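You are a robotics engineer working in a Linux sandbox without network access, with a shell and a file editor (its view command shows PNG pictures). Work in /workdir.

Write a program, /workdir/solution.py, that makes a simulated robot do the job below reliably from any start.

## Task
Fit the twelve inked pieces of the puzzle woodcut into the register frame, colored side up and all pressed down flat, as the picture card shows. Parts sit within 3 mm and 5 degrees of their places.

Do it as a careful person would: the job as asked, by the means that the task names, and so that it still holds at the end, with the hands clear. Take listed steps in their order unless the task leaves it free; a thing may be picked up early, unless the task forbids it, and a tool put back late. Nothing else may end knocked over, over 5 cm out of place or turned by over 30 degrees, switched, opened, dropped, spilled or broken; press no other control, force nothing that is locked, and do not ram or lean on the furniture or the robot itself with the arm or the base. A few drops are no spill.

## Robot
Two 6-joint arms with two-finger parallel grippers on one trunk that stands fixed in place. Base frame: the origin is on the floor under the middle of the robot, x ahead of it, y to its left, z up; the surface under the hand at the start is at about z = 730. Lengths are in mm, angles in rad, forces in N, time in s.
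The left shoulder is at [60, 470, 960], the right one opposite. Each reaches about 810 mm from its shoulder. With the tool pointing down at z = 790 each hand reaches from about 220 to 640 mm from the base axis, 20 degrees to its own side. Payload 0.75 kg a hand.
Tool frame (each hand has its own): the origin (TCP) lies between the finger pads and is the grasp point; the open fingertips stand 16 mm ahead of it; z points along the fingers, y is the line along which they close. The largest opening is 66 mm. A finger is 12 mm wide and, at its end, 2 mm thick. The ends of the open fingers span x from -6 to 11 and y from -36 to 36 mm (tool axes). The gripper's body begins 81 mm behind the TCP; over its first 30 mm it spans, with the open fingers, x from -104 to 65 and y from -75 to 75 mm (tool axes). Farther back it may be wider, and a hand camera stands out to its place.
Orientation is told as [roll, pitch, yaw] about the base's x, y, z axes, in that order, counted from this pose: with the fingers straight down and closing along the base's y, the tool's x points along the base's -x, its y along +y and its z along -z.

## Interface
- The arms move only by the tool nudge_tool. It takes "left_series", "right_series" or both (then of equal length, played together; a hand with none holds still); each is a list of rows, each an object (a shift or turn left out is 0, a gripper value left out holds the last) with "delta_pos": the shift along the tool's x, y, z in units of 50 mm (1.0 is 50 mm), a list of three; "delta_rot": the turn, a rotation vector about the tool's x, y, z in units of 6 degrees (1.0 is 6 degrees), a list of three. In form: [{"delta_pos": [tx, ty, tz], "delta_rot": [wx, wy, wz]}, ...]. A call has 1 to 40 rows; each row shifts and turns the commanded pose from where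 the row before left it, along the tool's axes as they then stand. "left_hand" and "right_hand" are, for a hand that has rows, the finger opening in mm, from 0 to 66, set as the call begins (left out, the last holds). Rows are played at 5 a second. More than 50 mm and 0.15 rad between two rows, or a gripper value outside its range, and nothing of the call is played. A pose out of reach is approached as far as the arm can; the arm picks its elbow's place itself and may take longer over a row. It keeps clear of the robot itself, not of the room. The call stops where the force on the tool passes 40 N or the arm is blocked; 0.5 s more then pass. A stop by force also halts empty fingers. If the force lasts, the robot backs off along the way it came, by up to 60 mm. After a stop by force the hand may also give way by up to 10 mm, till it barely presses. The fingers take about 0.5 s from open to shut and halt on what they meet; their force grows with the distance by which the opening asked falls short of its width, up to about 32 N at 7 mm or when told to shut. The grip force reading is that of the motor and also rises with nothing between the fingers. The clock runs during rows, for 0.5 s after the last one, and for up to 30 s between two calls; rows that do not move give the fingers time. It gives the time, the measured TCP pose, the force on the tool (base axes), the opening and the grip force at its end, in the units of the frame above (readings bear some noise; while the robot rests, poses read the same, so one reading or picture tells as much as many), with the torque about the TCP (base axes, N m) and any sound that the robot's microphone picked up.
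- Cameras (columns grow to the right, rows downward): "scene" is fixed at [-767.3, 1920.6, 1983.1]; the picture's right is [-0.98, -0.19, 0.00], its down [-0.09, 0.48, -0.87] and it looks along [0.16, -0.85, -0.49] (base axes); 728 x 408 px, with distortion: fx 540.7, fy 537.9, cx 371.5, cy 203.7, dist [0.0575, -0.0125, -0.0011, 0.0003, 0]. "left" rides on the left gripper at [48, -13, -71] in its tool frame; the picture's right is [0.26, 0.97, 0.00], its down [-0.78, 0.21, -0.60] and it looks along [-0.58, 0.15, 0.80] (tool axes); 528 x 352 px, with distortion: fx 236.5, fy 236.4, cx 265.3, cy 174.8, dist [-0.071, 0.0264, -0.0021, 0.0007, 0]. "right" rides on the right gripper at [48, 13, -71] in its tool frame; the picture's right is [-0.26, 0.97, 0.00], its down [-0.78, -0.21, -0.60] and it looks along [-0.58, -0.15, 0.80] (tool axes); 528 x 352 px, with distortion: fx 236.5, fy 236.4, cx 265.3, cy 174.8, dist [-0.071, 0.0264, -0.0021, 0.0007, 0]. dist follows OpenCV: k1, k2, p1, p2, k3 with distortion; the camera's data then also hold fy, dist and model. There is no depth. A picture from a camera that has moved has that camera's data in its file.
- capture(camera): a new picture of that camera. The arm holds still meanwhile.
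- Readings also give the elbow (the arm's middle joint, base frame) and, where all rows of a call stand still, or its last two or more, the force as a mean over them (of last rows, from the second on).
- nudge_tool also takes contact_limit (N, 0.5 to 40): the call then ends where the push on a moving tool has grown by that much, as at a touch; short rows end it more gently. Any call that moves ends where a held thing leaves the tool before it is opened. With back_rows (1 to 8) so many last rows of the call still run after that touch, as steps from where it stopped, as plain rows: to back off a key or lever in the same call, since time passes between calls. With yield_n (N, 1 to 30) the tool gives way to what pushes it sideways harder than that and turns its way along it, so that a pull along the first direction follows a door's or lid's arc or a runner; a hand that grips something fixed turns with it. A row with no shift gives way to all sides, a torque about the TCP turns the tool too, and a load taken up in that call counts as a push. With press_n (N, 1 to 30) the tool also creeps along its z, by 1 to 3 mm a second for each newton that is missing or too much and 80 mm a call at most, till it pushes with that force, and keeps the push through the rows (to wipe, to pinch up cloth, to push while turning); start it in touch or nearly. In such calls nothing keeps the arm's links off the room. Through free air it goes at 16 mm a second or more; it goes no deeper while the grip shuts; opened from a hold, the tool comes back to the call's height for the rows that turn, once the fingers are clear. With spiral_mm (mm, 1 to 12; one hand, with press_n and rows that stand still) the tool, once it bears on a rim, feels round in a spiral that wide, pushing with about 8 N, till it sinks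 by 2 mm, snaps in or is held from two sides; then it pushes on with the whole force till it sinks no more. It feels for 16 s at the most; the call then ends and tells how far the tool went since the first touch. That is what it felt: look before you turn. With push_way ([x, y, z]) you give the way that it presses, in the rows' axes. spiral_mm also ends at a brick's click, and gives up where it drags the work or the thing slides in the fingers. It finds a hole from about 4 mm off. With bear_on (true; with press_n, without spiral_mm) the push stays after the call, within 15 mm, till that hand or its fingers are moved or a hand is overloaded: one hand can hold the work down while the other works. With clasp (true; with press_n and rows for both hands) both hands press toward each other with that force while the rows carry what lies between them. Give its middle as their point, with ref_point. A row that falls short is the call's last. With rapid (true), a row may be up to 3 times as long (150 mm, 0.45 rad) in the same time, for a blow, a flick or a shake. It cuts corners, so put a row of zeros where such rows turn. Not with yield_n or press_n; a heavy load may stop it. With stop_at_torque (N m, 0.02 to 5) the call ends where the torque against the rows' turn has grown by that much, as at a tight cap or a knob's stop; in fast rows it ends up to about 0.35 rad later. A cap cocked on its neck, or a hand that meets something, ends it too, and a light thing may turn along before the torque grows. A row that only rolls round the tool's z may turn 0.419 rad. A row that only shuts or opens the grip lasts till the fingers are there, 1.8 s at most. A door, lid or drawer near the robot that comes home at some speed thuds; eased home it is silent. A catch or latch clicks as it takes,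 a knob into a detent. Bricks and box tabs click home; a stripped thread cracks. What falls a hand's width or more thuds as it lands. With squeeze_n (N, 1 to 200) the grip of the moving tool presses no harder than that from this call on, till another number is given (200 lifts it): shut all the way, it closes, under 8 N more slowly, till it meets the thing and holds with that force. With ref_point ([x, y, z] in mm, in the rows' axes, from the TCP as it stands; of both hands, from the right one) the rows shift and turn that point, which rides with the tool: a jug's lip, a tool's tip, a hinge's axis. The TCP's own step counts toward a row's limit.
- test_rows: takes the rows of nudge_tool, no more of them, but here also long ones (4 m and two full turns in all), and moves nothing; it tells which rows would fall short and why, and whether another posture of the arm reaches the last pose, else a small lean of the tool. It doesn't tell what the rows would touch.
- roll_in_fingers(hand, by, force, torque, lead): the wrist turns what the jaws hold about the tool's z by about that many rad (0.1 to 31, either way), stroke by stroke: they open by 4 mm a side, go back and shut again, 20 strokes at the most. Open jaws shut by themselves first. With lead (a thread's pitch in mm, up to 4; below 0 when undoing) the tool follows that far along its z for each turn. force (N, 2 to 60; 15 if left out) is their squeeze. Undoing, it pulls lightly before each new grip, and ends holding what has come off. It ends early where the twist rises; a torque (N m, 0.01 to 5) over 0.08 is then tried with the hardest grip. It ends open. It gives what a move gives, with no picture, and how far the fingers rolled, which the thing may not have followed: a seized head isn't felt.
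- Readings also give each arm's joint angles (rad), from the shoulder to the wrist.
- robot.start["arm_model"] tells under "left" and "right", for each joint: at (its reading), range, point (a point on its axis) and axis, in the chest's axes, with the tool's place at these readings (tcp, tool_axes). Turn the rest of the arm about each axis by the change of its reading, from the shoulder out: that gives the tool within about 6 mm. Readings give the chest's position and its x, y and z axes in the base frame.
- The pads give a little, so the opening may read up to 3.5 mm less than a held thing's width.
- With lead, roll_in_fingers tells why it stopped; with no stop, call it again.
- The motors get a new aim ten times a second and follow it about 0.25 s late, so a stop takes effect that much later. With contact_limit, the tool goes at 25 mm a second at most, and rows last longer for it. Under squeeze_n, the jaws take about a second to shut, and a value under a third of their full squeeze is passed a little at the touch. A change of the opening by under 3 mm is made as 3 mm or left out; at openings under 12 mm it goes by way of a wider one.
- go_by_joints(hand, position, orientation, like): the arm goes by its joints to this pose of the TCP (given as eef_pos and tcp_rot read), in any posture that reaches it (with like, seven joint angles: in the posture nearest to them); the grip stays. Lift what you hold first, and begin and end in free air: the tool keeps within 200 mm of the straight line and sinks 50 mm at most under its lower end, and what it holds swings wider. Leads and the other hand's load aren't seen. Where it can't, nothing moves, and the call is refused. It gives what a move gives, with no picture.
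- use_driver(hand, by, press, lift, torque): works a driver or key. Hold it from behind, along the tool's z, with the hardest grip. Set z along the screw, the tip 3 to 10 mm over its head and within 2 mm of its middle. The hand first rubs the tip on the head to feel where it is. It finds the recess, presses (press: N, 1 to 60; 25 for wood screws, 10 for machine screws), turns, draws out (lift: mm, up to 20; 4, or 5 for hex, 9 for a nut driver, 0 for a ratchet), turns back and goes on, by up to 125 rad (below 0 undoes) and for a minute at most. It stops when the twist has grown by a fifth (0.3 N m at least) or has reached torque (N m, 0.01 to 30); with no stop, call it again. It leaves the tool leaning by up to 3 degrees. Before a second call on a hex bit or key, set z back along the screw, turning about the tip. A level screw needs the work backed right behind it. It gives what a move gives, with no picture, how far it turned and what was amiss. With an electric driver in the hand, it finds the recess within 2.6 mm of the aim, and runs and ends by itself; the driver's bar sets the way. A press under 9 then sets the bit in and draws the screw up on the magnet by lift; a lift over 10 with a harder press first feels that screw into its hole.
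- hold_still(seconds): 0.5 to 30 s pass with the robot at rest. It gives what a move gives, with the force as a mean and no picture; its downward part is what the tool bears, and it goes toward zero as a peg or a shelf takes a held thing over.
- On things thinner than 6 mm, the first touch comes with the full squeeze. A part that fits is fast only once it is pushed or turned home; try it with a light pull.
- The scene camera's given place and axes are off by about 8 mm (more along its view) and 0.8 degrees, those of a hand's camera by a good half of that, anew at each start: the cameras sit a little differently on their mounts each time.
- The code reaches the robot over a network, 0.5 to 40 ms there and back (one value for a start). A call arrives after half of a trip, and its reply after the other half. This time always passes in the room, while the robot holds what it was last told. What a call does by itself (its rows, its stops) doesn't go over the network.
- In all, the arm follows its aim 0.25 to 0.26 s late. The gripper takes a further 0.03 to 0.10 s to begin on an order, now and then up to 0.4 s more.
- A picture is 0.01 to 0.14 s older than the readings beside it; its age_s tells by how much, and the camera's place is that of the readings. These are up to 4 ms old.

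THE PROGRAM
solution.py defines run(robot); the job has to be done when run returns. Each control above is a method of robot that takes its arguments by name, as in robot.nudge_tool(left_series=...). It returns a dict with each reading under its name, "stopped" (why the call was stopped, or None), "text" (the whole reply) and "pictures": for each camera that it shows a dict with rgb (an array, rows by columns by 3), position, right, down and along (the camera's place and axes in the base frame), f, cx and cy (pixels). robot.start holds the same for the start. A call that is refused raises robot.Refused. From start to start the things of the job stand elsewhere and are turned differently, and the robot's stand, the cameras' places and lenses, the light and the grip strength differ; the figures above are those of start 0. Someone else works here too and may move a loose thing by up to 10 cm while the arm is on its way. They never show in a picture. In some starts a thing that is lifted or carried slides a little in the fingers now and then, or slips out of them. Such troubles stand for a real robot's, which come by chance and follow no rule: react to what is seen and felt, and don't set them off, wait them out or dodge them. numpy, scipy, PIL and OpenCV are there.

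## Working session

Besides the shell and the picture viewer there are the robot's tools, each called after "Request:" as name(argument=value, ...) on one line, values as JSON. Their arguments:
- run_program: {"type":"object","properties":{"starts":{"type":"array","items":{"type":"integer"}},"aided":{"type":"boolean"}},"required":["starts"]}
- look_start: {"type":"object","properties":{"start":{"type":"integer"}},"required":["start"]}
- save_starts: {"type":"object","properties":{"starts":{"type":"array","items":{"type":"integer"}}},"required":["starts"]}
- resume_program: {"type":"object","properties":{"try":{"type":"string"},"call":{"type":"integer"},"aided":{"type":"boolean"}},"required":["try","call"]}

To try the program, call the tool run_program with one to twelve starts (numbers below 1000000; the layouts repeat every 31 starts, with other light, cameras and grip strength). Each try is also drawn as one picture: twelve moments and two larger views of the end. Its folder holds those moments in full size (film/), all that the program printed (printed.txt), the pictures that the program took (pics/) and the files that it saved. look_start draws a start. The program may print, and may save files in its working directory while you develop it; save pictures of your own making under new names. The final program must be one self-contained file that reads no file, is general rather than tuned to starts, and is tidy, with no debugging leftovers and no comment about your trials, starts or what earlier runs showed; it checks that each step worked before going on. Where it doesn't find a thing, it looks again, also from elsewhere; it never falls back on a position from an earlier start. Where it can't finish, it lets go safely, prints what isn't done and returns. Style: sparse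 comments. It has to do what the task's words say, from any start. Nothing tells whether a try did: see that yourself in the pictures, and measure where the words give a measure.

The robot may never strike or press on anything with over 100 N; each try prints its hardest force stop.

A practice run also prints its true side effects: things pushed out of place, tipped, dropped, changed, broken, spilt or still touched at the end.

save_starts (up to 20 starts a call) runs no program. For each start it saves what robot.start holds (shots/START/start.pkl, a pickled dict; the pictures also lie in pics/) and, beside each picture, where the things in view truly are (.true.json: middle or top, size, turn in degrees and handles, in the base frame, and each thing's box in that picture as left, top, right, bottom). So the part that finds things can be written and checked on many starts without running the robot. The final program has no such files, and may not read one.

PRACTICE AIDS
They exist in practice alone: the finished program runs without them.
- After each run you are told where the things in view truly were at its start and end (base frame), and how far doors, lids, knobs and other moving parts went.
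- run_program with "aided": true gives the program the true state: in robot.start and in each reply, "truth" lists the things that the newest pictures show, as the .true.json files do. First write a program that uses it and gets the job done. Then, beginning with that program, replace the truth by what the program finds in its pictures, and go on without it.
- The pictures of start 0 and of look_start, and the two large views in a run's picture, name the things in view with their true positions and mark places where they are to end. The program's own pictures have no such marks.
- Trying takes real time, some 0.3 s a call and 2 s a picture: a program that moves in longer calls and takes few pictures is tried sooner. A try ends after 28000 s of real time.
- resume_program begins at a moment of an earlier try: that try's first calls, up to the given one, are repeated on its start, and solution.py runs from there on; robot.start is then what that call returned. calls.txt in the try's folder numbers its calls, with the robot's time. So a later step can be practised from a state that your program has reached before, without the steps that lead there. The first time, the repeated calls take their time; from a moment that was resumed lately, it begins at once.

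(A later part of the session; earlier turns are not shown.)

```bash
cd /workdir && sed -n 420,860p solution.py
```

```text
    """Edges of the open fingers, from a first guess of the camera's place on the tool."""
    lines, seen = finger_lines(shot.opening), inverse(lens)
    dark = cv2.medianBlur(shot.rgb.max(2), 3) < 0.5 * np.percentile(shot.rgb[:100].max(2), 70)
    signed = np.where(dark, 1, -1).astype(np.float32)
    smooth = cv2.GaussianBlur(signed, (0, 0), 2)
    points = np.concatenate([np.linspace(a, b, 8)[1:-1] for a, b in lines])
    ahead = np.concatenate([np.linspace(a, b, 8)[2:] for a, b in lines])
    for span, step in ((14, 2), (2, 0.5)):
        moves = np.stack(np.meshgrid(*[np.arange(-span, span + 0.1, step)] * 3), -1).reshape(-1, 1, 3)
        pixels = shot.project(apply(seen, points) + moves)
        along = shot.project(apply(seen, ahead) + moves) - pixels
        out = along[..., ::-1] * (-1, 1) / np.linalg.norm(along, axis=-1, keepdims=True)
        score = (shot.sample(smooth, pixels - 3 * out) - shot.sample(smooth, pixels + 3 * out)).sum(1)
        seen = pose(position=moves[score.argmax(), 0]) @ seen
    ink = np.median(shot.rgb[dark & (finger_mask(shot, inverse(seen), shot.opening) > 0)], 0)
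    cov = adjoint(inverse(seen)) @ spread(2, 2, 0.5, 0.5) @ adjoint(inverse(seen)).T
    for reach in (4, 3, 2):
        edges = Edges(shot, seen, lines, (TIP[None], ink[None]), reach, np.ones_like(shot.free))
        for _ in range(3):
            h, g = edges.equations(shot, seen, reach / 3)
            seen = seen @ motion(np.linalg.solve(np.eye(6) + cov @ h, cov @ g))
    return seen, edges


# ---------------------------------------------------------------- finding things by colour

# Hue (degrees), saturation and brightness, with the table's grey as white.
INKS = {
    'blue': ((205, 240), (0.28, 1), (0.6, 2)),
    'teal': ((155, 198), (0.25, 1), (0.6, 2)),
    'green': ((75, 135), (0.2, 1), (0.55, 2)),
    'yellow': ((46, 66), (0.38, 1), (0.95, 2)),
    'pink': ((292, 343), (0.16, 1), (0.9, 2)),
    'purple': ((250, 286), (0.26, 1), (0.6, 2)),
    'red': ((-10, 16), (0.3, 1), (0.93, 2)),
    'orange': ((22, 41), (0.54, 1), (1.0, 2)),
    'brown': ((0, 24), (0.17, 0.68), (0.42, 0.97)),
    'white': ((0, 360), (0, 0.15), (1.18, 2)),
    'black': ((0, 360), (0, 0.27), (0, 0.66)),
    'grey': ((0, 360), (0, 0.16), (0.68, 1.22)),
    'frame': ((15, 62), (0.13, 0.66), (0.55, 2)),
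}


def ink_match(rgb, grey, name):
    """True where colours may be that body's."""
    hsv = cv2.cvtColor(np.float32(rgb / grey).reshape(1, -1, 3), cv2.COLOR_RGB2HSV)[0]
    (h0, h1), (s0, s1), (v0, v1) = INKS[name]
    h, s, v = hsv.T
    return (((h - h0) % 360 <= h1 - h0) & (s >= s0) & (s <= s1) & (v >= v0) & (v <= v1)).reshape(rgb.shape[:-1])


def table_grey(shot, camera):
    points = apply(inverse(camera), lifted(grid(np.arange(260, 640, 12), np.arange(-360, 620, 12)), TABLE))
    pixels = shot.project(points)
    pixels = pixels[(shot.sample(shot.free, pixels) > 0.99) & (np.linalg.norm(points, axis=-1) < 520)]
    colours = shot.sample(shot.rgb, pixels)
    return colours[(np.ptp(colours, axis=1) < 0.22 * colours.max(1)) & (colours.max(1) > 70)]


def evidence(shot, grey, name):
    """+1 where the picture shows that body's ink, -1 where not. Grey is told from the table by its hatching."""
    match = ink_match(cv2.medianBlur(shot.rgb, 3), grey, name).astype(np.uint8)
    if name == 'grey':
        light = cv2.GaussianBlur(shot.rgb[..., 0] / grey[0], (0, 0), 0.6)
        lines = cv2.morphologyEx(light, cv2.MORPH_TOPHAT, np.ones((5, 5))) * match
        blueness = cv2.blur(np.clip((shot.rgb[..., 2] / grey[2] - light) * match, -0.02, 0.12), (5, 5))
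        hatching = 90 * cv2.blur(np.minimum(lines, 0.12), (5, 5)) + 54 * blueness
        grain = np.median(np.r_[0, hatching[match * shot.free > 0]])
        return np.float32(np.where(match, np.clip(hatching - grain - 1.05, -1, 1), -1))
    if name in ('red', 'brown'):
        match = cv2.morphologyEx(match, cv2.MORPH_CLOSE, np.ones((5, 5)))
    return 2 * match.astype(np.float32) - 1


def stencil(outline, yaw, cell):
    half = int((np.linalg.norm(outline, axis=1).max() + 8) / cell) + 1
    image = np.zeros((2 * half + 1,) * 2, np.uint8)
    corners = apply(turn(2, yaw), lifted(outline, 0))[:, :2] / cell + half
    cv2.fillPoly(image, [np.int32(corners * 16)], 1, shift=4)
    ring = cv2.dilate(image, cv2.getStructuringElement(cv2.MORPH_ELLIPSE, (7, 7))) - image
    return np.float32(image / image.sum() - 0.7 * (ring / ring.sum()))


def stands(name):
    """Poses in which a piece stands on its side or leans steeply, its face toward x and over the origin."""
    hull, middle = cv2.convexHull(np.float32(OUTLINE[name]))[:, 0], MIDDLE[name]
    for a, b, out in zip(hull, np.roll(hull, -1, 0), normals(hull)):
        if (middle[:2] - a) @ (b - a) > 0 > (middle[:2] - b) @ (b - a):
            for tilt in (90, 70, 50):
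                m = turn(1, tilt * DEG) @ turn(2, -np.arctan2(out[1], out[0])) @ shift(*-a)
                yield shift(*-apply(m, middle)[:2]) @ m


def standing_candidates(shot, camera, name, signs, places):
    """Best poses of a piece that stands on its side at one of these places."""
    def inked(points):
        return shot.sample(signs, shot.project(apply(inverse(camera), points))).mean(-1)

    face, ring, found = FACE[name][::3], lifted(rim(grown(OUTLINE[name], 3), 6), THICK), []
    for stand in stands(name):
        spots = places[inked(places[:, None] + apply(stand, face) * (0, 0, 1)) > 0.3]
        for yaw in ALL_YAWS:
            m = turn(2, yaw) @ stand
            facing = spots[(camera[:3, 3] - spots) @ m[:3, 2] > 40, None]
            if len(facing):
                score = inked(facing + apply(m, face)) - 0.7 * inked(facing + apply(m, ring))
                found.append((score.max(), shift(*facing[score.argmax(), 0]) @ m))
    return [m for score, m in sorted(found, key=lambda one: -one[0])[:4] if score > 0.6]


def candidates(shot, camera, name, signs, z, centre, radius, yaws, least=0.6):
    """Best level poses of a body, with its foot at height z, in a map of its colour."""
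    outline, cell, top = (OUTER, 4.0, RAIL) if name == 'frame' else (OUTLINE[name], 1.5, THICK)
    size = np.linalg.norm(outline, axis=1).max()

    def seen_from_above(middle, reach, step):
        steps = np.arange(-reach, reach + step, step)
        places = grid(steps + middle[0], steps + middle[1])
        points = apply(inverse(camera), lifted(places, z + top))
        near = np.linalg.norm(points, axis=-1) < 2.6 * (camera[2, 3] - z) + 40
        return places, shot.sample(signs, shot.project(points)) * near

    places, plan = seen_from_above(centre, radius + size, 5.0)
    plan = cv2.GaussianBlur(np.maximum(plan, 0), (0, 0), size / 15)
    plan -= 0.7 * cv2.GaussianBlur(plan, (0, 0), size / 5)
    plan[np.linalg.norm(places - centre, axis=-1) > radius + size / 2] = 0
    found = []
    for _ in range(3):
        peak = np.unravel_index(plan.argmax(), plan.shape)
        if plan[peak] < 0.07:
            break
        plan[np.linalg.norm(places - places[peak], axis=-1) < size] = 0
        spots, patch = seen_from_above(places[peak], 1.5 * size + 12, cell)
        for yaw in yaws:
            shape = stencil(outline, yaw, cell)
            _, score, _, (i, j) = cv2.minMaxLoc(cv2.matchTemplate(patch, shape, cv2.TM_CCORR))
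            found.append((score, *spots[j + len(shape) // 2, i + len(shape) // 2], yaw))
    best = []
    for score, x, y, yaw in sorted(found, reverse=True):
        distinct = all(abs(wrap(yaw - yaw_of(m))) > 0.35 or np.hypot(x - m[0, 3], y - m[1, 3]) > size / 2 for m in best)
        if score > max(least, max(found)[0] - 0.3) and distinct and len(best) < 4:
            best.append(flat(x, y, yaw, z))
    return best


# ---------------------------------------------------------------- what is known

BODIES = ['frame'] + PIECES
ARM_SPREAD = np.r_[np.array([1, 0.5, 0.5, 2.5, 1.8, 2.8]) * DEG, [3] * 3, [0.3 * DEG] * 3, [4] * 3, [0.4 * DEG] * 3]
WOBBLE = spread(0.35, 0.35, 0.1, 0.1)


class Model:
    """Kalman filter over the arms' errors and the poses of frame and pieces.

    An arm has joint offsets, a shoulder offset, a camera mount error and a small
    wobble that changes with posture. A body's origin is the middle of its foot.
    """

    def __init__(self):
        self.arm = {h: 24 * i for i, h in enumerate(HANDS)}
        self.slot = {n: slice(48 + 6 * i, 54 + 6 * i) for i, n in enumerate(BODIES)}
        self.x = np.zeros(48 + 6 * len(BODIES))
        self.cov = np.zeros((len(self.x),) * 2)
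        for i in self.arm.values():
            self.cov[i:i + 18, i:i + 18] = np.diag(ARM_SPREAD ** 2)
            self.cov[i + 18:i + 24, i + 18:i + 24] = WOBBLE
        self.q, self.mount, self.base, self.holder = {}, {}, {}, {}

    def follow(self, hand, q):
        if hand in self.q:
            moved = np.abs(q - self.q[hand]).max()
            keep = np.exp(-moved / 0.5) * (0.85 if moved > 0 else 1)
            w = slice(self.arm[hand] + 18, self.arm[hand] + 24)
            self.x[w] *= keep
            self.cov[w] *= keep
            self.cov[:, w] *= keep
            self.cov[w, w] += (1 - keep ** 2) * WOBBLE
        self.q[hand] = q

    def _errors(self, hand):
        x = self.x[self.arm[hand]:self.arm[hand] + 24]
        shoulder = pose(position=SHOULDER[hand])
        return x[:6], shoulder @ motion(x[6:12]) @ inverse(shoulder), motion(x[12:18]), motion(x[18:])

    def tool(self, hand, q=None):
        offsets, shoulder, _, wobble = self._errors(hand)
        return shoulder @ forward(hand, (self.q[hand] if q is None else q) + offsets) @ wobble

    def joints_for(self, hand, tool):
        offsets, shoulder, _, wobble = self._errors(hand)
        return backward(hand, inverse(shoulder) @ tool @ inverse(wobble)) - offsets

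    def lens(self, hand):
        return self.mount[hand] @ self._errors(hand)[2]

    def camera(self, hand):
        return self.tool(hand) @ self.lens(hand)

    def where(self, name):
        local = self.base[name] @ motion(self.x[self.slot[name]])
        return self.tool(self.holder[name]) @ local if name in self.holder else local

    def _tool_rate(self, hand):
        """World twist of the tool per unit of each state."""
        i = self.arm[hand]
        rate = np.zeros((6, len(self.x)))
        rate[:, i:i + 6] = forward(hand, self.q[hand] + self.x[i:i + 6], True)[1]
        rate[:, i + 6:i + 12] = adjoint(pose(position=SHOULDER[hand]))
        rate[:, i + 18:i + 24] = adjoint(self.tool(hand))
        return rate

    def sight(self, hand, name):
        """A body's (or the tool's) pose in the camera, and its own-axes rate per state."""
        i, camera = self.arm[hand], self.camera(hand)
        body = self.tool(hand) if name == 'tool' else self.where(name)
        rate = np.zeros((6, len(self.x)))
        rate[:, i + 12:i + 18] = -adjoint(camera)
        if name != 'tool' and self.holder.get(name) != hand:
            rate -= self._tool_rate(hand)
        rate = adjoint(inverse(body)) @ rate
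        if name != 'tool':
            rate[:, self.slot[name]] = np.eye(6)
        return inverse(camera) @ body, rate

    def doubt(self, hand, world):
        """Covariance of the camera's pose, in the axes of a pose in the world."""
        i = self.arm[hand]
        rate = self._tool_rate(hand)
        rate[:, i + 12:i + 18] = adjoint(self.camera(hand))
        rate = adjoint(inverse(world)) @ rate
        return rate @ self.cov @ rate.T

    def distrust(self, hand, share):
        i = self.arm[hand]
        self.cov[i:i + 12, i:i + 12] += np.diag(np.square(share * ARM_SPREAD[:12]))

    def reopen(self):
        """Widens the belief again, so that the same pictures can be read from a better guess."""
        for hand in HANDS:
            self.distrust(hand, 0.2)
        for name in self.base:
            self.loosen(name, spread(2, 0, 0, 1))

    def put(self, name, where, cov, held=False):
        """Sets a body's pose anew: in the world or, if it stays held, on the tool."""
        s = self.slot[name]
        if not held:
            self.holder.pop(name, None)
        self.base[name] = where
        self.x[s] = self.cov[s] = self.cov[:, s] = 0
        self.cov[s, s] = cov

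    def forget(self, name):
        self.put(name, None, 0)
        del self.base[name]

    def loosen(self, name, cov):
        self.cov[self.slot[name], self.slot[name]] += cov

    def rest(self, name, z):
        """Takes it as known that the piece lies level, with its foot at that height."""
        where, rows = self.where(name), self.slot[name].start + np.array([2, 3, 4])
        off = twist(inverse(where) @ flat(*where[:2, 3], yaw_of(where), z))[2:5]
        gain = self.cov[:, rows] @ np.linalg.inv(self.cov[np.ix_(rows, rows)] + spread(0, 0.1, 0.1, 0)[2:5, 2:5])
        self.x += gain @ off
        self.cov -= gain @ self.cov[rows]

    def hand_over(self, name, hand):
        """From now on the piece moves with that hand (None: with the table)."""
        s, world = self.slot[name], self.where(name)
        carrier = hand or self.holder[name]
        change = np.eye(len(self.x))
        change[s] += (-1 if hand else 1) * adjoint(inverse(world)) @ self._tool_rate(carrier)
        self.cov = change @ self.cov @ change.T
        self.x[s] = 0
        self.base[name] = inverse(self.tool(hand)) @ world if hand else world
        if hand:
            self.holder[name] = hand
        else:
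            del self.holder[name]

    def learn(self, shot, edges, fitted):
        """Iterated update from the edges of bodies, which were fitted at these poses in the camera."""
        start = self.x.copy()
        for again in (False, True, True):
            weight, pull = np.zeros_like(self.cov), np.zeros_like(self.x)
            for name in edges:
                seen, rate = self.sight(shot.hand, name)
                h, g = edges[name].equations(shot, seen, anchor=None if again else fitted[name])
                weight += rate.T @ h @ rate
                pull += rate.T @ g
            cov = np.linalg.solve(np.eye(len(start)) + self.cov @ weight, self.cov)
            self.x = start + cov @ (pull + weight @ (self.x - start))
        self.cov = (cov + cov.T) / 2


# ---------------------------------------------------------------- reading pictures

ALL_YAWS = np.arange(-180, 180, 9) * DEG
LEVEL = spread(15, 0.05, 0.03, 15)
# Share of an outline that is plain ink: carved lines and weak contrast break it.
PLAIN = {'grey': 0.84, 'blue': 0.85, 'red': 0.85, 'green': 0.92, 'teal': 0.95, 'brown': 0.95}
DISTINCT = ('black', 'orange', 'pink', 'purple', 'yellow', 'green', 'brown')

# The card's face in its own axes (x right, y up the slope), and the scale and middle of its drawing.
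CARD_SLOPE = turn(0, 60.5 * DEG)
CARD_FACE = rectangle(210, 152) + (0, 152)
CARD_SCALE, CARD_MIDDLE = 1.74, np.array([0, 141])


class Eyes:
    """Keeps the model in step with what the pictures show."""

    def __init__(self):
        self.model = Model()
        self.table = {h: np.zeros((0, 3), np.float32) for h in HANDS}
        self.grey = {}
        self.card = None

    def prepare(self, shot):
        model, hand = self.model, shot.hand
        model.follow(hand, shot.q)
        shot.fingers = finger_mask(shot, model.lens(hand), shot.opening)
        shot.free = beside(shot.fingers)
        if len(self.table[hand]) < 3000:
            self.table[hand] = np.r_[self.table[hand], table_grey(shot, model.camera(hand))]
            self.grey[hand] = np.median(self.table[hand], 0) if len(self.table[hand]) else np.full(3, 175.0)

    def learn_mount(self, shot):
        """Places the camera on the tool by the outline of the open fingers."""
        model = self.model
        model.follow(shot.hand, shot.q)
        seen, edges = finger_edges(shot, model.lens(shot.hand))
        if edges.support(shot, seen) < 0.55:
            return False
        model.learn(shot, {'tool': edges}, {'tool': seen})
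        return True

    def clear_view(self, shot, name):
        """Where nothing that stands higher can hide the body."""
        model, mask = self.model, np.zeros_like(shot.fingers)
        level = model.where(name)[2, 3] if name in model.base else TABLE + FLOOR + THICK
        for other in PIECES:
            if other == name or other not in model.base or name in model.holder:
                continue
            if model.holder.get(other, shot.hand) == shot.hand and (
                    name == 'frame' or model.where(other)[2, 3] > level + 1.5 or other in model.holder):
                mask |= piece_mask(shot, model.sight(shot.hand, other)[0], other)
        return shot.free * beside(mask, 1)

    def quality(self, shot, name, fitted, free):
        if fitted is None:
            return 0
        colours, grey = shot.colours(fitted[0], FACE[name], free)[1], self.grey[shot.hand]
        if len(colours) < 8:
            return 0
        if name in ('grey', 'black'):
            inked = np.ptp(np.median(colours, 0) / grey) < 0.2
        else:
            shadows = (1, 1.4, 2) if np.linalg.norm(fitted[0][:3, 3]) < 1.5 * NEAR else (1,)
            inked = np.any([ink_match(colours * k, grey, name) for k in shadows], 0).mean() > 0.3
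        return fitted[1].support(shot, fitted[0]) / PLAIN.get(name, 1) if inked or name in self.model.holder else 0

    def share_in_view(self, shot, name, free):
        seen = self.model.sight(shot.hand, name)[0]
        camera = inverse(seen)[:3, 3]
        if np.linalg.norm(camera) > 480 or camera[2] - THICK < 0.3 * np.linalg.norm(camera):
            return 0
        points = np.concatenate([np.linspace(a, b, int(np.linalg.norm(b - a) / 4) + 1) for a, b in LINES[name]])
        return (shot.sample(free, shot.project(apply(seen, points))) > 0.99).mean()

    def signs(self, shot, name, free, light=1.0):
        """Evidence of a body's ink, leaving out the card and other pieces that are seen whole."""
        signs = evidence(shot, light * self.grey[shot.hand], name) * free
        for other, (seen, edges) in shot.seen.items():
            if other not in (name, 'frame') and edges.support(shot, seen) > 0.85:
                signs[piece_mask(shot, seen, other, THICK) > 0] = -1
        if self.card is not None:
            face = apply(inverse(self.model.camera(shot.hand)) @ self.card @ CARD_SLOPE, lifted(rim(CARD_FACE, 20), 0))
            face = shot.project(face[face[:, 2] > 40])
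            if len(face) > 2:
                cv2.fillConvexPoly(signs, cv2.convexHull(np.int32(face)), -1.0)
        return signs

    def search(self, shot, name, centre, radius, yaws=ALL_YAWS, heights=(TABLE,), least=0.7):
        """Looks for a level body by its colour. Gives (quality, foot height, pose in the camera, edges)."""
        model, hand = self.model, shot.hand
        camera, free = model.camera(hand), self.clear_view(shot, name)
        signs = self.signs(shot, name, free)
        best = None
        for z in heights:
            for world in candidates(shot, camera, name, signs, z, np.array(centre), radius, yaws):
                cov = LEVEL + model.doubt(hand, world)
                fitted = fit(shot, name, inverse(camera) @ world, cov, free, reaches=(5, 4, 3, 2))
                quality = self.quality(shot, name, fitted, free)
                if quality > 0.7 and fitted[1].visible >= least * fitted[1].total and (not best or quality > best[0]):
                    best = (quality, z) + fitted
        return best

    def track(self, shot, name, free):
        """Finds a known body near where it is expected. Gives (pose in the camera, edges) or None."""
        model = self.model
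        expected, rate = model.sight(shot.hand, name)
        cov = rate @ model.cov @ rate.T
        size = 100 if name == 'frame' else 30
        doubt = np.sqrt(np.trace(cov[:3, :3]) + size ** 2 * np.trace(cov[3:, 3:]))
        blur = doubt * shot.focal[0] / np.linalg.norm(expected[:3, 3])
        fitted = None
        if blur > 3.5 and name not in model.holder and tilt_of(model.where(name)) < 3 * DEG:
            world = model.where(name)
            yaws = yaw_of(world) + np.arange(-8, 9, 4) * DEG
            found = self.search(shot, name, world[:2, 3], 3 * doubt, yaws, (world[2, 3],), 0.45)
            fitted = found and found[2:]
        if not fitted and (blur < 5 or name != 'frame'):
            reaches = (3, 2, 2) if blur < 2 else (7, 5, 3, 2)
            fitted = fit(shot, name, expected, 2 * cov + spread(0.3, 0.2, 0.1, 0.3), free, reaches=reaches)
        if self.quality(shot, name, fitted, free) < (0.55 if blur < 2 or name in model.holder else 0.68):
            return None
        h, g = fitted[1].equations(shot, fitted[0])
        step = twist(inverse(expected) @ fitted[0]) + np.linalg.solve(h + np.diag([1e-3] * 3 + [1] * 3), g)
        surprise = step @ np.linalg.solve(np.eye(6) + h @ (cov + spread(0.15, 0.15, 0.05, 0.1)), h @ step)
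        return fitted if surprise < 30 else None

    def refit(self, shot, name, cov, around=None, tries=40):
        """Tries many poses around the expected one (or these), for a piece that has slid or tipped."""
        model, free, best = self.model, self.clear_view(shot, name), (0.72, None)
        camera, top = model.camera(shot.hand), shift(z=THICK)
        steps = np.random.default_rng(0).normal(size=(tries, 6)) * np.sqrt(np.diag(cov))
        for step, world in product(np.r_[np.zeros((1, 6)), steps], around or [model.where(name)]):
            expected = inverse(camera) @ world
            fitted = fit(shot, name, expected @ top @ motion(step) @ inverse(top), cov, free, expected, (9, 6, 4, 3, 2))
            quality = self.quality(shot, name, fitted, free)
            if quality > best[0] and fitted[1].visible > (0.3 if name in model.holder else 0.5) * fitted[1].total:
                best = quality, fitted
            if best[0] > 0.92:
                break
        if best[1] is None:
            return False
        seen, edges = best[1]
```

```bash
cd /workdir && sed -n 860,1360p solution.py
```

```text
        seen, edges = best[1]
        model.put(name, (model.lens(shot.hand) if name in model.holder else camera) @ seen, cov, name in model.holder)
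        model.learn(shot, {name: edges}, {name: seen})
        shot.seen[name] = best[1]
        return True

    def find_tipped(self, shot, name, centre, radius):
        """Looks for a piece that may lie on other things, level or not."""
        signs = self.signs(shot, name, shot.free)
        around = candidates(shot, self.model.camera(shot.hand), name, signs, TABLE + 14, centre, radius, ALL_YAWS, 0.35)
        return bool(around) and self.refit(shot, name, spread(4, 9, 13, 8), around)

    def find_standing(self, shot, name, centre, radius):
        """Looks for a piece on its side; its face then gets less light."""
        camera, places = self.model.camera(shot.hand), grid(*[np.arange(-radius, radius, 3.0)] * 2).reshape(-1, 2)
        places = lifted(places + centre, TABLE)
        places[distance(INNER, apply(inverse(self.model.where('frame')), places)) < 0, 2] += FLOOR
        around = [m for light in (0.75, 0.45)
                  for m in standing_candidates(shot, camera, name, self.signs(shot, name, shot.free, light), places)]
        return bool(around) and self.refit(shot, name, spread(2, 2, 6, 3), around, 8)

    def sightings(self, shot):
        """The known bodies that a picture shows, and the share in view of those that it should show but does not."""
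        model, seen, missed = self.model, {}, {}
        for name in list(model.base):
            if model.holder.get(name, shot.hand) != shot.hand or self.share_in_view(shot, name, shot.free) < 0.1:
                continue
            free = self.clear_view(shot, name)
            share = self.share_in_view(shot, name, free)
            if share > (0.1 if name == 'frame' else 0.3):
                fitted = self.track(shot, name, free)
                if fitted:
                    seen[name] = fitted
                else:
                    missed[name] = share
        return seen, missed

    def read(self, shot):
        """Updates the model from a picture. If most things are missed, the arm's calibration is put in doubt."""
        model = self.model
        self.prepare(shot)
        shot.seen, shot.missed = {}, {}
        shot.seen, shot.missed = self.sightings(shot)
        if len(shot.missed) > max(1, len(shot.seen.keys() - model.holder)):
            cov = model.cov.copy()
            model.distrust(shot.hand, 0.4)
            seen, missed = self.sightings(shot)
            if len(seen) > len(shot.seen) + 1:
                shot.seen, shot.missed = seen, missed
            else:
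                model.cov = cov
        model.learn(shot, {n: f[1] for n, f in shot.seen.items()}, {n: f[0] for n, f in shot.seen.items()})

    def discover(self, shots, name, centre=(470, 60), radius=620, heights=(TABLE,), farthest=520, least=0.7):
        """Searches pictures for a body and takes the pose on which they agree best."""
        model, found = self.model, []
        yaws = (-90 + np.arange(-40, 41, 4)) * DEG if name == 'frame' else ALL_YAWS
        for shot in shots:
            model.follow(shot.hand, shot.q)
            hit = self.search(shot, name, centre, radius, yaws, heights, 0.45 if name == 'frame' else 0.7)
            if hit and hit[0] > least and np.linalg.norm(hit[2][:3, 3]) < farthest:
                worth = (hit[0] - 0.65) / np.sum(hit[2][:3, 3] ** 2)
                found.append((worth, model.camera(shot.hand) @ hit[2], shot) + hit[1:])
        if not found:
            return False

        def backing(one):
            return one[0] + sum(o[0] for o in found if np.linalg.norm(o[1][:2, 3] - one[1][:2, 3]) < 20
                                and abs(wrap(yaw_of(o[1]) - yaw_of(one[1]))) < 0.25)

        _, _, shot, *hit = max(found, key=backing)
        self.adopt(shot, name, *hit)
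        return True

    def adopt(self, shot, name, z, seen, edges):
        """Takes a level body into the model as a search has found it."""
        model = self.model
        model.follow(shot.hand, shot.q)
        world = model.camera(shot.hand) @ seen
        model.put(name, flat(*world[:2, 3], yaw_of(world), z), spread(60, 0.05 if z == TABLE else 0.4, 0.03, 60))
        model.learn(shot, {name: edges}, {name: seen})
        shot.seen[name] = seen, edges
        shot.missed.pop(name, None)

    def find_card(self, shots):
        """Places the picture card by the colours of its drawing."""
        model, views = self.model, []
        names = ('teal', 'blue', 'yellow', 'green', 'pink', 'purple', 'orange', 'brown')
        for shot in shots:
            model.follow(shot.hand, shot.q)
            views.append((shot, inverse(model.camera(shot.hand)),
                          [evidence(shot, self.grey[shot.hand], n) * shot.free for n in names]))
        spots = []
        for n in names:
            drawn = (HOME[n] + FACE[n][::len(FACE[n]) // 9, :2]) * CARD_SCALE + CARD_MIDDLE
            spots.append(apply(CARD_SLOPE, lifted(drawn, 0)))
        frame = model.where('frame')
        best = np.r_[frame[:2, 3] + (250, 0), -90 * DEG]
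        for spans, steps in (((130, 240, 28), (13, 20, 7)), ((12, 16, 6), (4, 4, 2))):
            ranges = [np.arange(-a, a + 0.1, b) for a, b in zip(spans, steps)]
            trials = best + np.stack(np.meshgrid(*ranges), -1).reshape(-1, 3) * (1, 1, DEG)
            poses = np.array([flat(*t, TABLE) for t in trials])
            score = np.zeros(len(trials))
            for i, points in enumerate(spots):
                world = points @ poses[:, :3, :3].transpose(0, 2, 1) + poses[:, None, :3, 3]
                for shot, back, signs in views:
                    score += np.maximum(shot.sample(signs[i], shot.project(apply(back, world))), -0.2).sum(1)
            best = trials[score.argmax()]
        self.card = flat(*best, TABLE) if score.max() > 25 else None

    def survey(self, shots):
        """Calibrates on the most distinct things, then looks for all that is still unknown."""
        model = self.model
        for shot in shots:
            self.prepare(shot)
        if self.card is None:
            for shot in shots:
                self.read(shot)
                for name in DISTINCT:
                    if name not in model.base:
                        self.discover([shot], name, farthest=430)
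        if 'frame' not in model.base:
            self.discover(shots, 'frame')
        model.reopen()
        for shot in shots:
            self.read(shot)
        if self.card is None and 'frame' in model.base:
            self.find_card(shots)
        for name in PIECES:
            votes = sum(1 if name in s.seen else -int(s.missed.get(name, 0) > 0.9) for s in shots)
            if name in model.base and votes < 0:
                model.forget(name)
            if name not in model.base:
                self.discover(shots, name)


# ---------------------------------------------------------------- grasps and room

HOVER = 32.0
TRUNK = 168.0
LEANS = np.arange(-36, 49, 4) * DEG
BODY = np.array([(x, side * y, z) for side in (1, -1) for x, y, z in (
    (-104, 28, -98), (-104, 9, -98), (-104, 28, -150), (64, 26, -66), (64, 9, -66), (28, 75, -81), (-28, 75, -81),
    (28, 60, -45), (-28, 55, -50), (35, 35, -200), (-35, 35, -200))], float)
FINGER_SKIN = np.array([(-1.5, 0, 15.5), (9, 0, 15.5), (-1.5, 2, 15.5), (9, 2, 15.5), (-5, 1, 6), (-4, 6, 6),
                        (11, 6, 6), (-9, 2, -5), (-7, 10, -5), (13, 10, -5)], float)


def finger_points(opening):
    points = FINGER_SKIN + np.multiply.outer(opening, (0, 0.5, 0))[..., None, :]
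    return np.concatenate([points, points * (1, -1, 1)], -2)


def placed_points(poses, points):
    return points @ np.swapaxes(poses[..., :3, :3], -1, -2) + poses[..., None, :3, 3]


def pinches(name):
    """Ways to pinch a piece by its sides: (cost, pose of the fingertips' middle, width)."""
    outline = OUTLINE[name]
    points, centre = rim(outline, 0.4), MIDDLE[name][:2]
    sides = np.arctan2(*normals(outline).T[::-1]) - np.pi / 2
    options = []
    for angle in np.unique(np.round(np.r_[sides, np.arange(0, np.pi, 6 * DEG)] % np.pi, 2)):
        x, y = apply(turn(2, -angle), lifted(points - centre, 0))[:, :2].T

        def rate(middle):
            strip = np.abs(x - middle) <= 5
            if not strip.any():
                return np.inf, 0, 0
            cost, touch, flats = 0, [], 0
            for side in (1, -1):
                xs, ys = x[strip] - middle, side * y[strip]
                top = xs[ys > ys.max() - 0.15]
                outer = ys[np.abs(xs - xs[ys.argmax()]) > 2.5]
                slope = np.arctan((ys.max() - outer.max()) / 2.5) if len(outer) else 1.0
                if np.ptp(top) >= 5:
                    flats += 1
                elif np.abs(top).max() < 4.2:
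                    cost += 0.7 + (slope / (35 * DEG)) ** 2
                else:
                    cost += 0.3 + (slope / (11 * DEG)) ** 2
                touch.append((top.min(), top.max()))
            apart = max(0, touch[0][0] - touch[1][1], touch[1][0] - touch[0][1])
            width = np.ptp(y[strip])
            cost += (apart / max(width, 1) / 0.25) ** 2 + (flats == 0)
            return cost, (y[strip].max() + y[strip].min()) / 2, width

        middles = np.arange(-30, 31, 1.5)
        rated = np.array([rate(m) for m in middles])
        for i in range(1, len(middles) - 1):
            cost = rated[i - 1:i + 2, 0].max() + (middles[i] / 14) ** 2
            if cost < 8 and 14 < rated[i, 2] and rated[i - 1:i + 2, 2].max() < 56:
                options.append((cost + max(0, rated[i, 2] - 50) / 10, angle, middles[i], rated[i, 1], rated[i, 2]))
    kept = []
    for o in sorted(options):
        if all(abs(wrap(2 * (o[1] - k[1]))) > 16 * DEG or abs(o[2] - k[2]) > 7 for k in kept):
            kept.append(o)
    return [(cost, flat(*centre, angle) @ shift(middle, y, THICK), width) for cost, angle, middle, y, width in kept]


class Grasps:
    """All grasps of a piece: tool poses in its axes. The tool leans only about the line of closing."""

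    def __init__(self, name):
        rows = []
        for cost, middle, width in pinches(name):
            for flip in (0, np.pi):
                for lean in LEANS:
                    depth = 6.0 - 2.5 * abs(np.sin(lean))
                    tool = middle @ shift(z=-depth) @ turn(2, flip) @ turn(1, -lean) @ DOWN @ shift(*-TIP)
                    # A positive lean lowers the camera and flattens its view.
                    awkward = (lean / (20 * DEG)) ** 2 if lean > 0 else (lean / (36 * DEG)) ** 2
                    rows.append((cost + awkward, tool, width))
        self.cost, self.tool, self.width = map(np.array, zip(*rows))
        self.opening = np.minimum(self.width + 14, 66)


def stances():
    """Tool poses whose shut fingertips touch the origin, and how awkward they are."""
    for yaw in np.arange(0, 360, 15) * DEG:
        for lean in np.arange(-44, 49, 4) * DEG:
            tip = TIP + (5.2 * np.sign(lean), 0, 0)
            yield (lean / (30 * DEG)) ** 2, turn(2, yaw) @ turn(1, -lean) @ DOWN @ shift(*-tip)


STANCE_COST, STANCES = map(np.array, zip(*stances()))
SHUT = np.linspace([(-1.3, 1.5, 15.4), (8.9, 1.5, 15.4)], [(-10, 7.5, -10), (14, 11.5, -10)], 18).reshape(-1, 3)
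SHUT = placed_points(STANCES, np.r_[SHUT, SHUT * (1, -1, 1)])
BITES, STANDOFF = (7.0, 12.0), 4.5


def strain(q):
    """How uneasy postures are: 0 at ease, infinite out of range."""
    q = np.nan_to_num(q, nan=9.0)
    room = np.minimum(q - LOWEST, HIGHEST - q)
    cost = (np.maximum(0, 0.95 - q[..., 2]) / 0.25) ** 2 + (np.maximum(0, 0.15 - room[..., 1]) / 0.09) ** 2
    cost += (np.maximum(0, 0.3 - room[..., 5]) / 0.15) ** 2 + (np.maximum(0, 0.6 - q[..., 4]) / 0.25) ** 2
    # The shoulder may meet its stop before its reading does.
    cost += (np.maximum(0, 0.065 - room[..., 1]) / 0.014) ** 2
    fine = (room.min(-1) > 0.02) & (room[..., 5] > 0.1) & (q[..., 2] > 0.48) & (q[..., 4] > 0.25)
    return np.where(fine & (np.abs(q[..., 3]) < 1.6), cost, np.inf)


class Room:
    """Heights of what stands on the table, and the card."""

    CORNER, CELL = np.array([100, -700]), 1.0

    def __init__(self, eyes, without=None, margin=2):
        model, self.card = eyes.model, eyes.card
        self.heights = np.full((1500, 850), TABLE, np.float32)
        frame = model.where('frame')
        if self.card is None:
            self.card = frame @ shift(y=160)
        self._raise(frame, OUTER, TABLE + RAIL)
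        self._raise(frame, INNER, TABLE + FLOOR)
        others = [n for n in PIECES if n in model.base and n != without and n not in model.holder]
        for top, n in sorted((apply(model.where(n), LINES[n][:, 0])[:, 2].max(), n) for n in others):
            self._raise(model.where(n), OUTLINE[n], top)
        self.heights = cv2.dilate(self.heights, cv2.getStructuringElement(cv2.MORPH_ELLIPSE, (2 * margin + 1,) * 2))

    def _raise(self, where, outline, height):
        corners = (apply(where, lifted(outline, THICK / 2))[:, :2] - self.CORNER) / self.CELL
        cv2.fillPoly(self.heights, [np.int32(corners * 16)], float(height), shift=4)

    def above(self, points):
        cell = np.round((points[..., :2] - self.CORNER) / self.CELL).astype(int)
        rows, columns = self.heights.shape
        return points[..., 2] - self.heights[cell[..., 1].clip(0, rows - 1), cell[..., 0].clip(0, columns - 1)]

    def leeway(self, points):
        """How far points keep from the card and from the robot's trunk."""
        p = apply(inverse(self.card @ CARD_SLOPE), points)
        card = np.maximum(np.maximum(p[..., 2], np.abs(p[..., 0]) - 220), p[..., 1] - 315)
        return np.minimum(card, np.where(points[..., 2] > TABLE + 50, points[..., 0] - TRUNK, np.inf))

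    def hand_cost(self, tools, opening):
        """Cost of how near the hand comes to the card, the trunk and the table."""
        body = placed_points(tools, BODY)
        gap = np.min([self.leeway(body), body[..., 2] - TABLE - 10, self.above(body) - 4], (0, -1))
        gap = np.minimum(gap, self.leeway(placed_points(tools, finger_points(opening))).min(-1) + 6)
        return np.where(gap > 10, (np.maximum(0, 25 - gap) / 12) ** 2, np.inf)

    def finger_cost(self, tools, width, opening):
        gap = np.minimum(*[self.above(placed_points(tools, finger_points(w))).min(-1) for w in (width, opening)])
        return np.where(gap > 0.5, 0.0, np.inf)


def reach_cost(model, room, hand, tools, opening):
    low, high = (strain(model.joints_for(hand, shift(z=z) @ tools)) for z in (-2, HOVER + 12))
    return np.maximum(low, high) + room.hand_cost(tools, opening)


# ---------------------------------------------------------------- moving

class Trouble(Exception):
    """A step did not work out."""


FRICTION = np.array([2.2, 16.3, 6.2, 2.4, 3.0, 2.6]) / 1000
SCATTER = np.array([1.0, 2.0, 3.0, 2.0, 3.0, 2.5]) / 1000
SLIGHT = 2e-4
FOLD = np.array([0, -0.55, 1, 0, -0.3, 0])
STILL = {'delta_pos': [0, 0, 0]}
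DOWNWARD = np.array([0, 0, -1.0])


def sag(hand, q):
    tool, screws = forward(hand, q, True)
    rise = (screws[:3].T + np.cross(screws[3:].T, apply(tool, np.array([0, 0, -110]))))[:, 2] / 1000
    elbow = 0.06 * np.cos(q[1]) + 0.3 * np.sin(q[1])
    return (np.array([0, 3.1 + 31.5 * elbow, 2, 0, 0, 0]) - np.array([0, 21.8, 24, 60, 46, 0]) * rise) / 1000


def loading(hand, q):
    """The shoulder's friction grows with its load."""
    return np.array([1, max(0.1 + 38.3 * sag(hand, q)[1], 0.4), 1, 1, 1, 1])


class Arm:
    """Drives one arm, leading each joint by its sag and friction, which it learns as it goes."""

    def __init__(self, robot, hand, model):
        self.robot, self.hand, self.model = robot, hand, model
        self.lead = np.c_[np.zeros(6), FRICTION]
        self.doubt = np.array([np.diag([2e-3, 0.15 * f + 5e-4]) ** 2 for f in FRICTION])
        self.note(robot.start)
        self.aim, self.lost, self.opening = self.read, False, 66.0
        picture = robot.start['pictures'][hand]
        u, _, v = np.linalg.svd(np.c_[picture['right'], picture['down'], picture['along']])
        model.mount[hand] = inverse(self.read) @ pose(u @ v, picture['position'])

    def note(self, reply):
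        rotation = Rotation.from_euler('xyz', reply[self.hand + '_tcp_rot']).as_matrix()
        self.read = pose(rotation, reply[self.hand + '_eef_pos']) @ DOWN
        self.width = reply[self.hand + '_grip_width']
        self.q = backward(self.hand, self.read)
        self.model.follow(self.hand, self.q)

    def tool(self):
        return self.model.tool(self.hand)

    def reaches(self, tool):
        q = self.model.joints_for(self.hand, tool)
        return np.all((q > LOWEST) & (q < HIGHEST))

    def joints(self, tool):
        if not self.reaches(tool):
            raise Trouble('out of reach')
        return self.model.joints_for(self.hand, tool)

    def shoot(self):
        shot = Shot(self.robot.capture(camera=self.hand)['pictures'][self.hand], self.hand, self.width)
        shot.q = self.q
        return shot

    def reset(self, q):
        """Goes to a posture by joints, which also makes the commanded pose known."""
        aim = forward(self.hand, q - sag(self.hand, q))
        angles = Rotation.from_matrix((aim @ DOWN)[:3, :3]).as_euler('xyz')
        self.note(self.robot.go_by_joints(hand=self.hand, position=aim[:3, 3].tolist(), orientation=angles.tolist(),
                                          like=np.insert(q, 2, 0).tolist()))
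        self.aim, self.lost = aim, False

    def regain(self):
        """A stop leaves the commanded pose unknown: lifts the hand clear and sets it anew."""
        self.aim = forward(self.hand, self.q - sag(self.hand, self.q))
        self.send(self.rows_to(shift(z=40) @ self.aim))
        self.reset(self.q)

    def send(self, rows):
        for i in range(0, len(rows), 40):
            reply = self.robot.nudge_tool(**{self.hand + '_series': rows[i:i + 40], self.hand + '_hand': self.opening})
            self.note(reply)
            self.lost |= bool(reply['stopped']) or 'out of reach' in reply['text']
            if reply['stopped']:
                raise Trouble(reply['stopped'])

    def grip(self, opening):
        self.opening = float(opening)
        self.send([STILL] * 3)

    def rows_to(self, aim):
        """Rows are given in steps of 0.1 mm and 0.01 degrees, as the robot takes them."""
        step, rows = twist(inverse(self.aim) @ aim), []
        for left in range(int(max(np.linalg.norm(step[:3]) / 45, np.linalg.norm(step[3:]) / 0.14)) + 1, 0, -1):
            step = twist(inverse(self.aim) @ aim) / left
            move, angles = step[:3].round(1), (step[3:] / DEG).round(2)
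            self.aim = self.aim @ motion(np.r_[move, angles * DEG])
            rows.append({'delta_pos': (move / 50).tolist(), 'delta_rot': (angles / 6).tolist()})
        return rows

    def play(self, path, free=True):
        """Follows a path of postures. Only moves in free air teach it anything."""
        hand, start, last, way, rows = self.hand, self.q, self.q, np.zeros(6), []
        offset, friction = self.lead.T
        urge = np.tanh(np.ptp(np.r_[[start], path], axis=0) / SCATTER)
        for q in path:
            moves = np.abs(q - last) > SLIGHT
            way = np.where(moves, np.sign(q - last), way)
            stops = [] if rows else [(last, 0.8)]
            last = np.where(moves, q, last)
            for posture, share in stops + [(last, 1)]:
                command = posture - sag(hand, posture) - offset + share * way * urge * friction * loading(hand, posture)
                rows += self.rows_to(forward(hand, np.clip(command, LOWEST + 0.003, HIGHEST - 0.003)))
        self.send(rows + [STILL])
        if free and not self.lost:
            way *= (np.abs(last - start) > 3 * SCATTER) * loading(hand, last)
            self.learn(self.q - last, way, np.abs(last - start).max())

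    def learn(self, error, way, moved):
        for j in range(6):
            self.doubt[j, 0, 0] += 2e-4 ** 2 + 1e-3 ** 2 * min(moved, 1)
            if way[j]:
                rate, noise = np.array([1, -way[j]]), 1.5 * SCATTER[j] * (1 + min(moved / 0.4, 1))
                gain = self.doubt[j] @ rate / (rate @ self.doubt[j] @ rate + noise ** 2)
                self.lead[j] += gain * np.clip(error[j], -3 * noise, 3 * noise)
                self.doubt[j] -= np.outer(gain, rate @ self.doubt[j])

    def relax(self):
        self.play([self.q], False)

    def slide(self, tool, free=True, step=12.0):
        """Moves in a straight line."""
        here = self.tool()
        way = twist(inverse(here) @ tool)
        count = int(max(np.linalg.norm(way[:3]) / step, np.linalg.norm(way[3:]) / 0.1)) + 2
        shares = np.sin(np.arange(1, count + 1) / count * np.pi / 2)
        self.play([self.joints(here @ motion(s * way)) for s in shares], free)
        if self.lost:
            raise Trouble('out of reach')

    def push(self, tool, way, slack, most=4.0, step=12.0):
        """Slides to a pose, and leans farther along `way` while the hand stays short. Gives whether it got there."""
        more = 0
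        for _ in range(3):
            self.slide(shift(*more * way) @ tool, False, step)
            short = -self.error(tool) @ way
            if short < slack or more == most:
                break
            more = min(more + short, most)
            if not self.reaches(shift(*more * way) @ tool):
                break
        return short < slack

    def rise(self, by):
        self.slide(self.raised(by))

    def raised(self, by):
        """The tool's pose so much higher, drawn toward the shoulder if it has to be."""
        here = self.tool()
        back = (SHOULDER[self.hand] - here[:3, 3]) * (1, 1, 0)
        for share in (0, 0.01, 0.02, 0.04):
            tool = shift(*(share * back)) @ shift(z=by) @ here
            if np.isfinite(self.model.joints_for(self.hand, tool)).all():
                break
        return tool

    def error(self, tool):
        """Offset of the fingertips from where that pose has them."""
        return apply(self.tool(), TIP) - apply(tool, TIP)

    def travel(self, tool, room, points, height, opening):
        """Goes to a pose by joints, with these points of the tool that high over the table and clear of the card."""
        hand, model = self.hand, self.model

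        def lowest(m):
            return apply(m, points)[:, 2].min() - TABLE

        if self.lost:
            self.regain()
        if lowest(self.tool()) < height - 8:
            self.rise(height - lowest(self.tool()))
        start, goal = self.q, self.joints(tool)
        first, last = lowest(self.tool()), lowest(tool)
        span = np.linalg.norm(tool[:3, 3] - self.tool()[:3, 3])
        count = int(max(span / 26, np.abs(goal - start).max() / 0.1)) + 3
        for fold in (0, 0.15, -0.15, 0.3, -0.3, 0.5, -0.5, 0.75, 1.0):
            path, gaps = [], []
            for share in (1 - np.cos(np.arange(1, count + 1) / count * np.pi)) / 2:
                bow = np.sin(share * np.pi)
                q = start + share * (goal - start) + fold * bow * FOLD
                level = max(first + share * (last - first), min(first, last) + min(span / 8, 10) * bow)
                for _ in range(4):
                    m = model.tool(hand, q)
                    lack = max(level - lowest(m), (TABLE + 45 - apply(m, BODY)[:, 2].min()) - 30 * (1 - bow))
                    q[1] -= lack / np.linalg.norm((m[:3, 3] - SHOULDER[hand])[:2])
                path.append(q)
                gaps.append(room.leeway(apply(model.tool(hand, q), np.r_[points, BODY])).min())
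            if min(gaps) > min(20, gaps[0] - 5, gaps[-1] - 5) and min(q[2] for q in path) > 0.35:
                break
        else:
            raise Trouble('there is no clear way')
        self.opening = float(opening)
        self.play(path[:-1] + [goal])
        if self.lost:
            self.reset(goal)


# ---------------------------------------------------------------- planning
```

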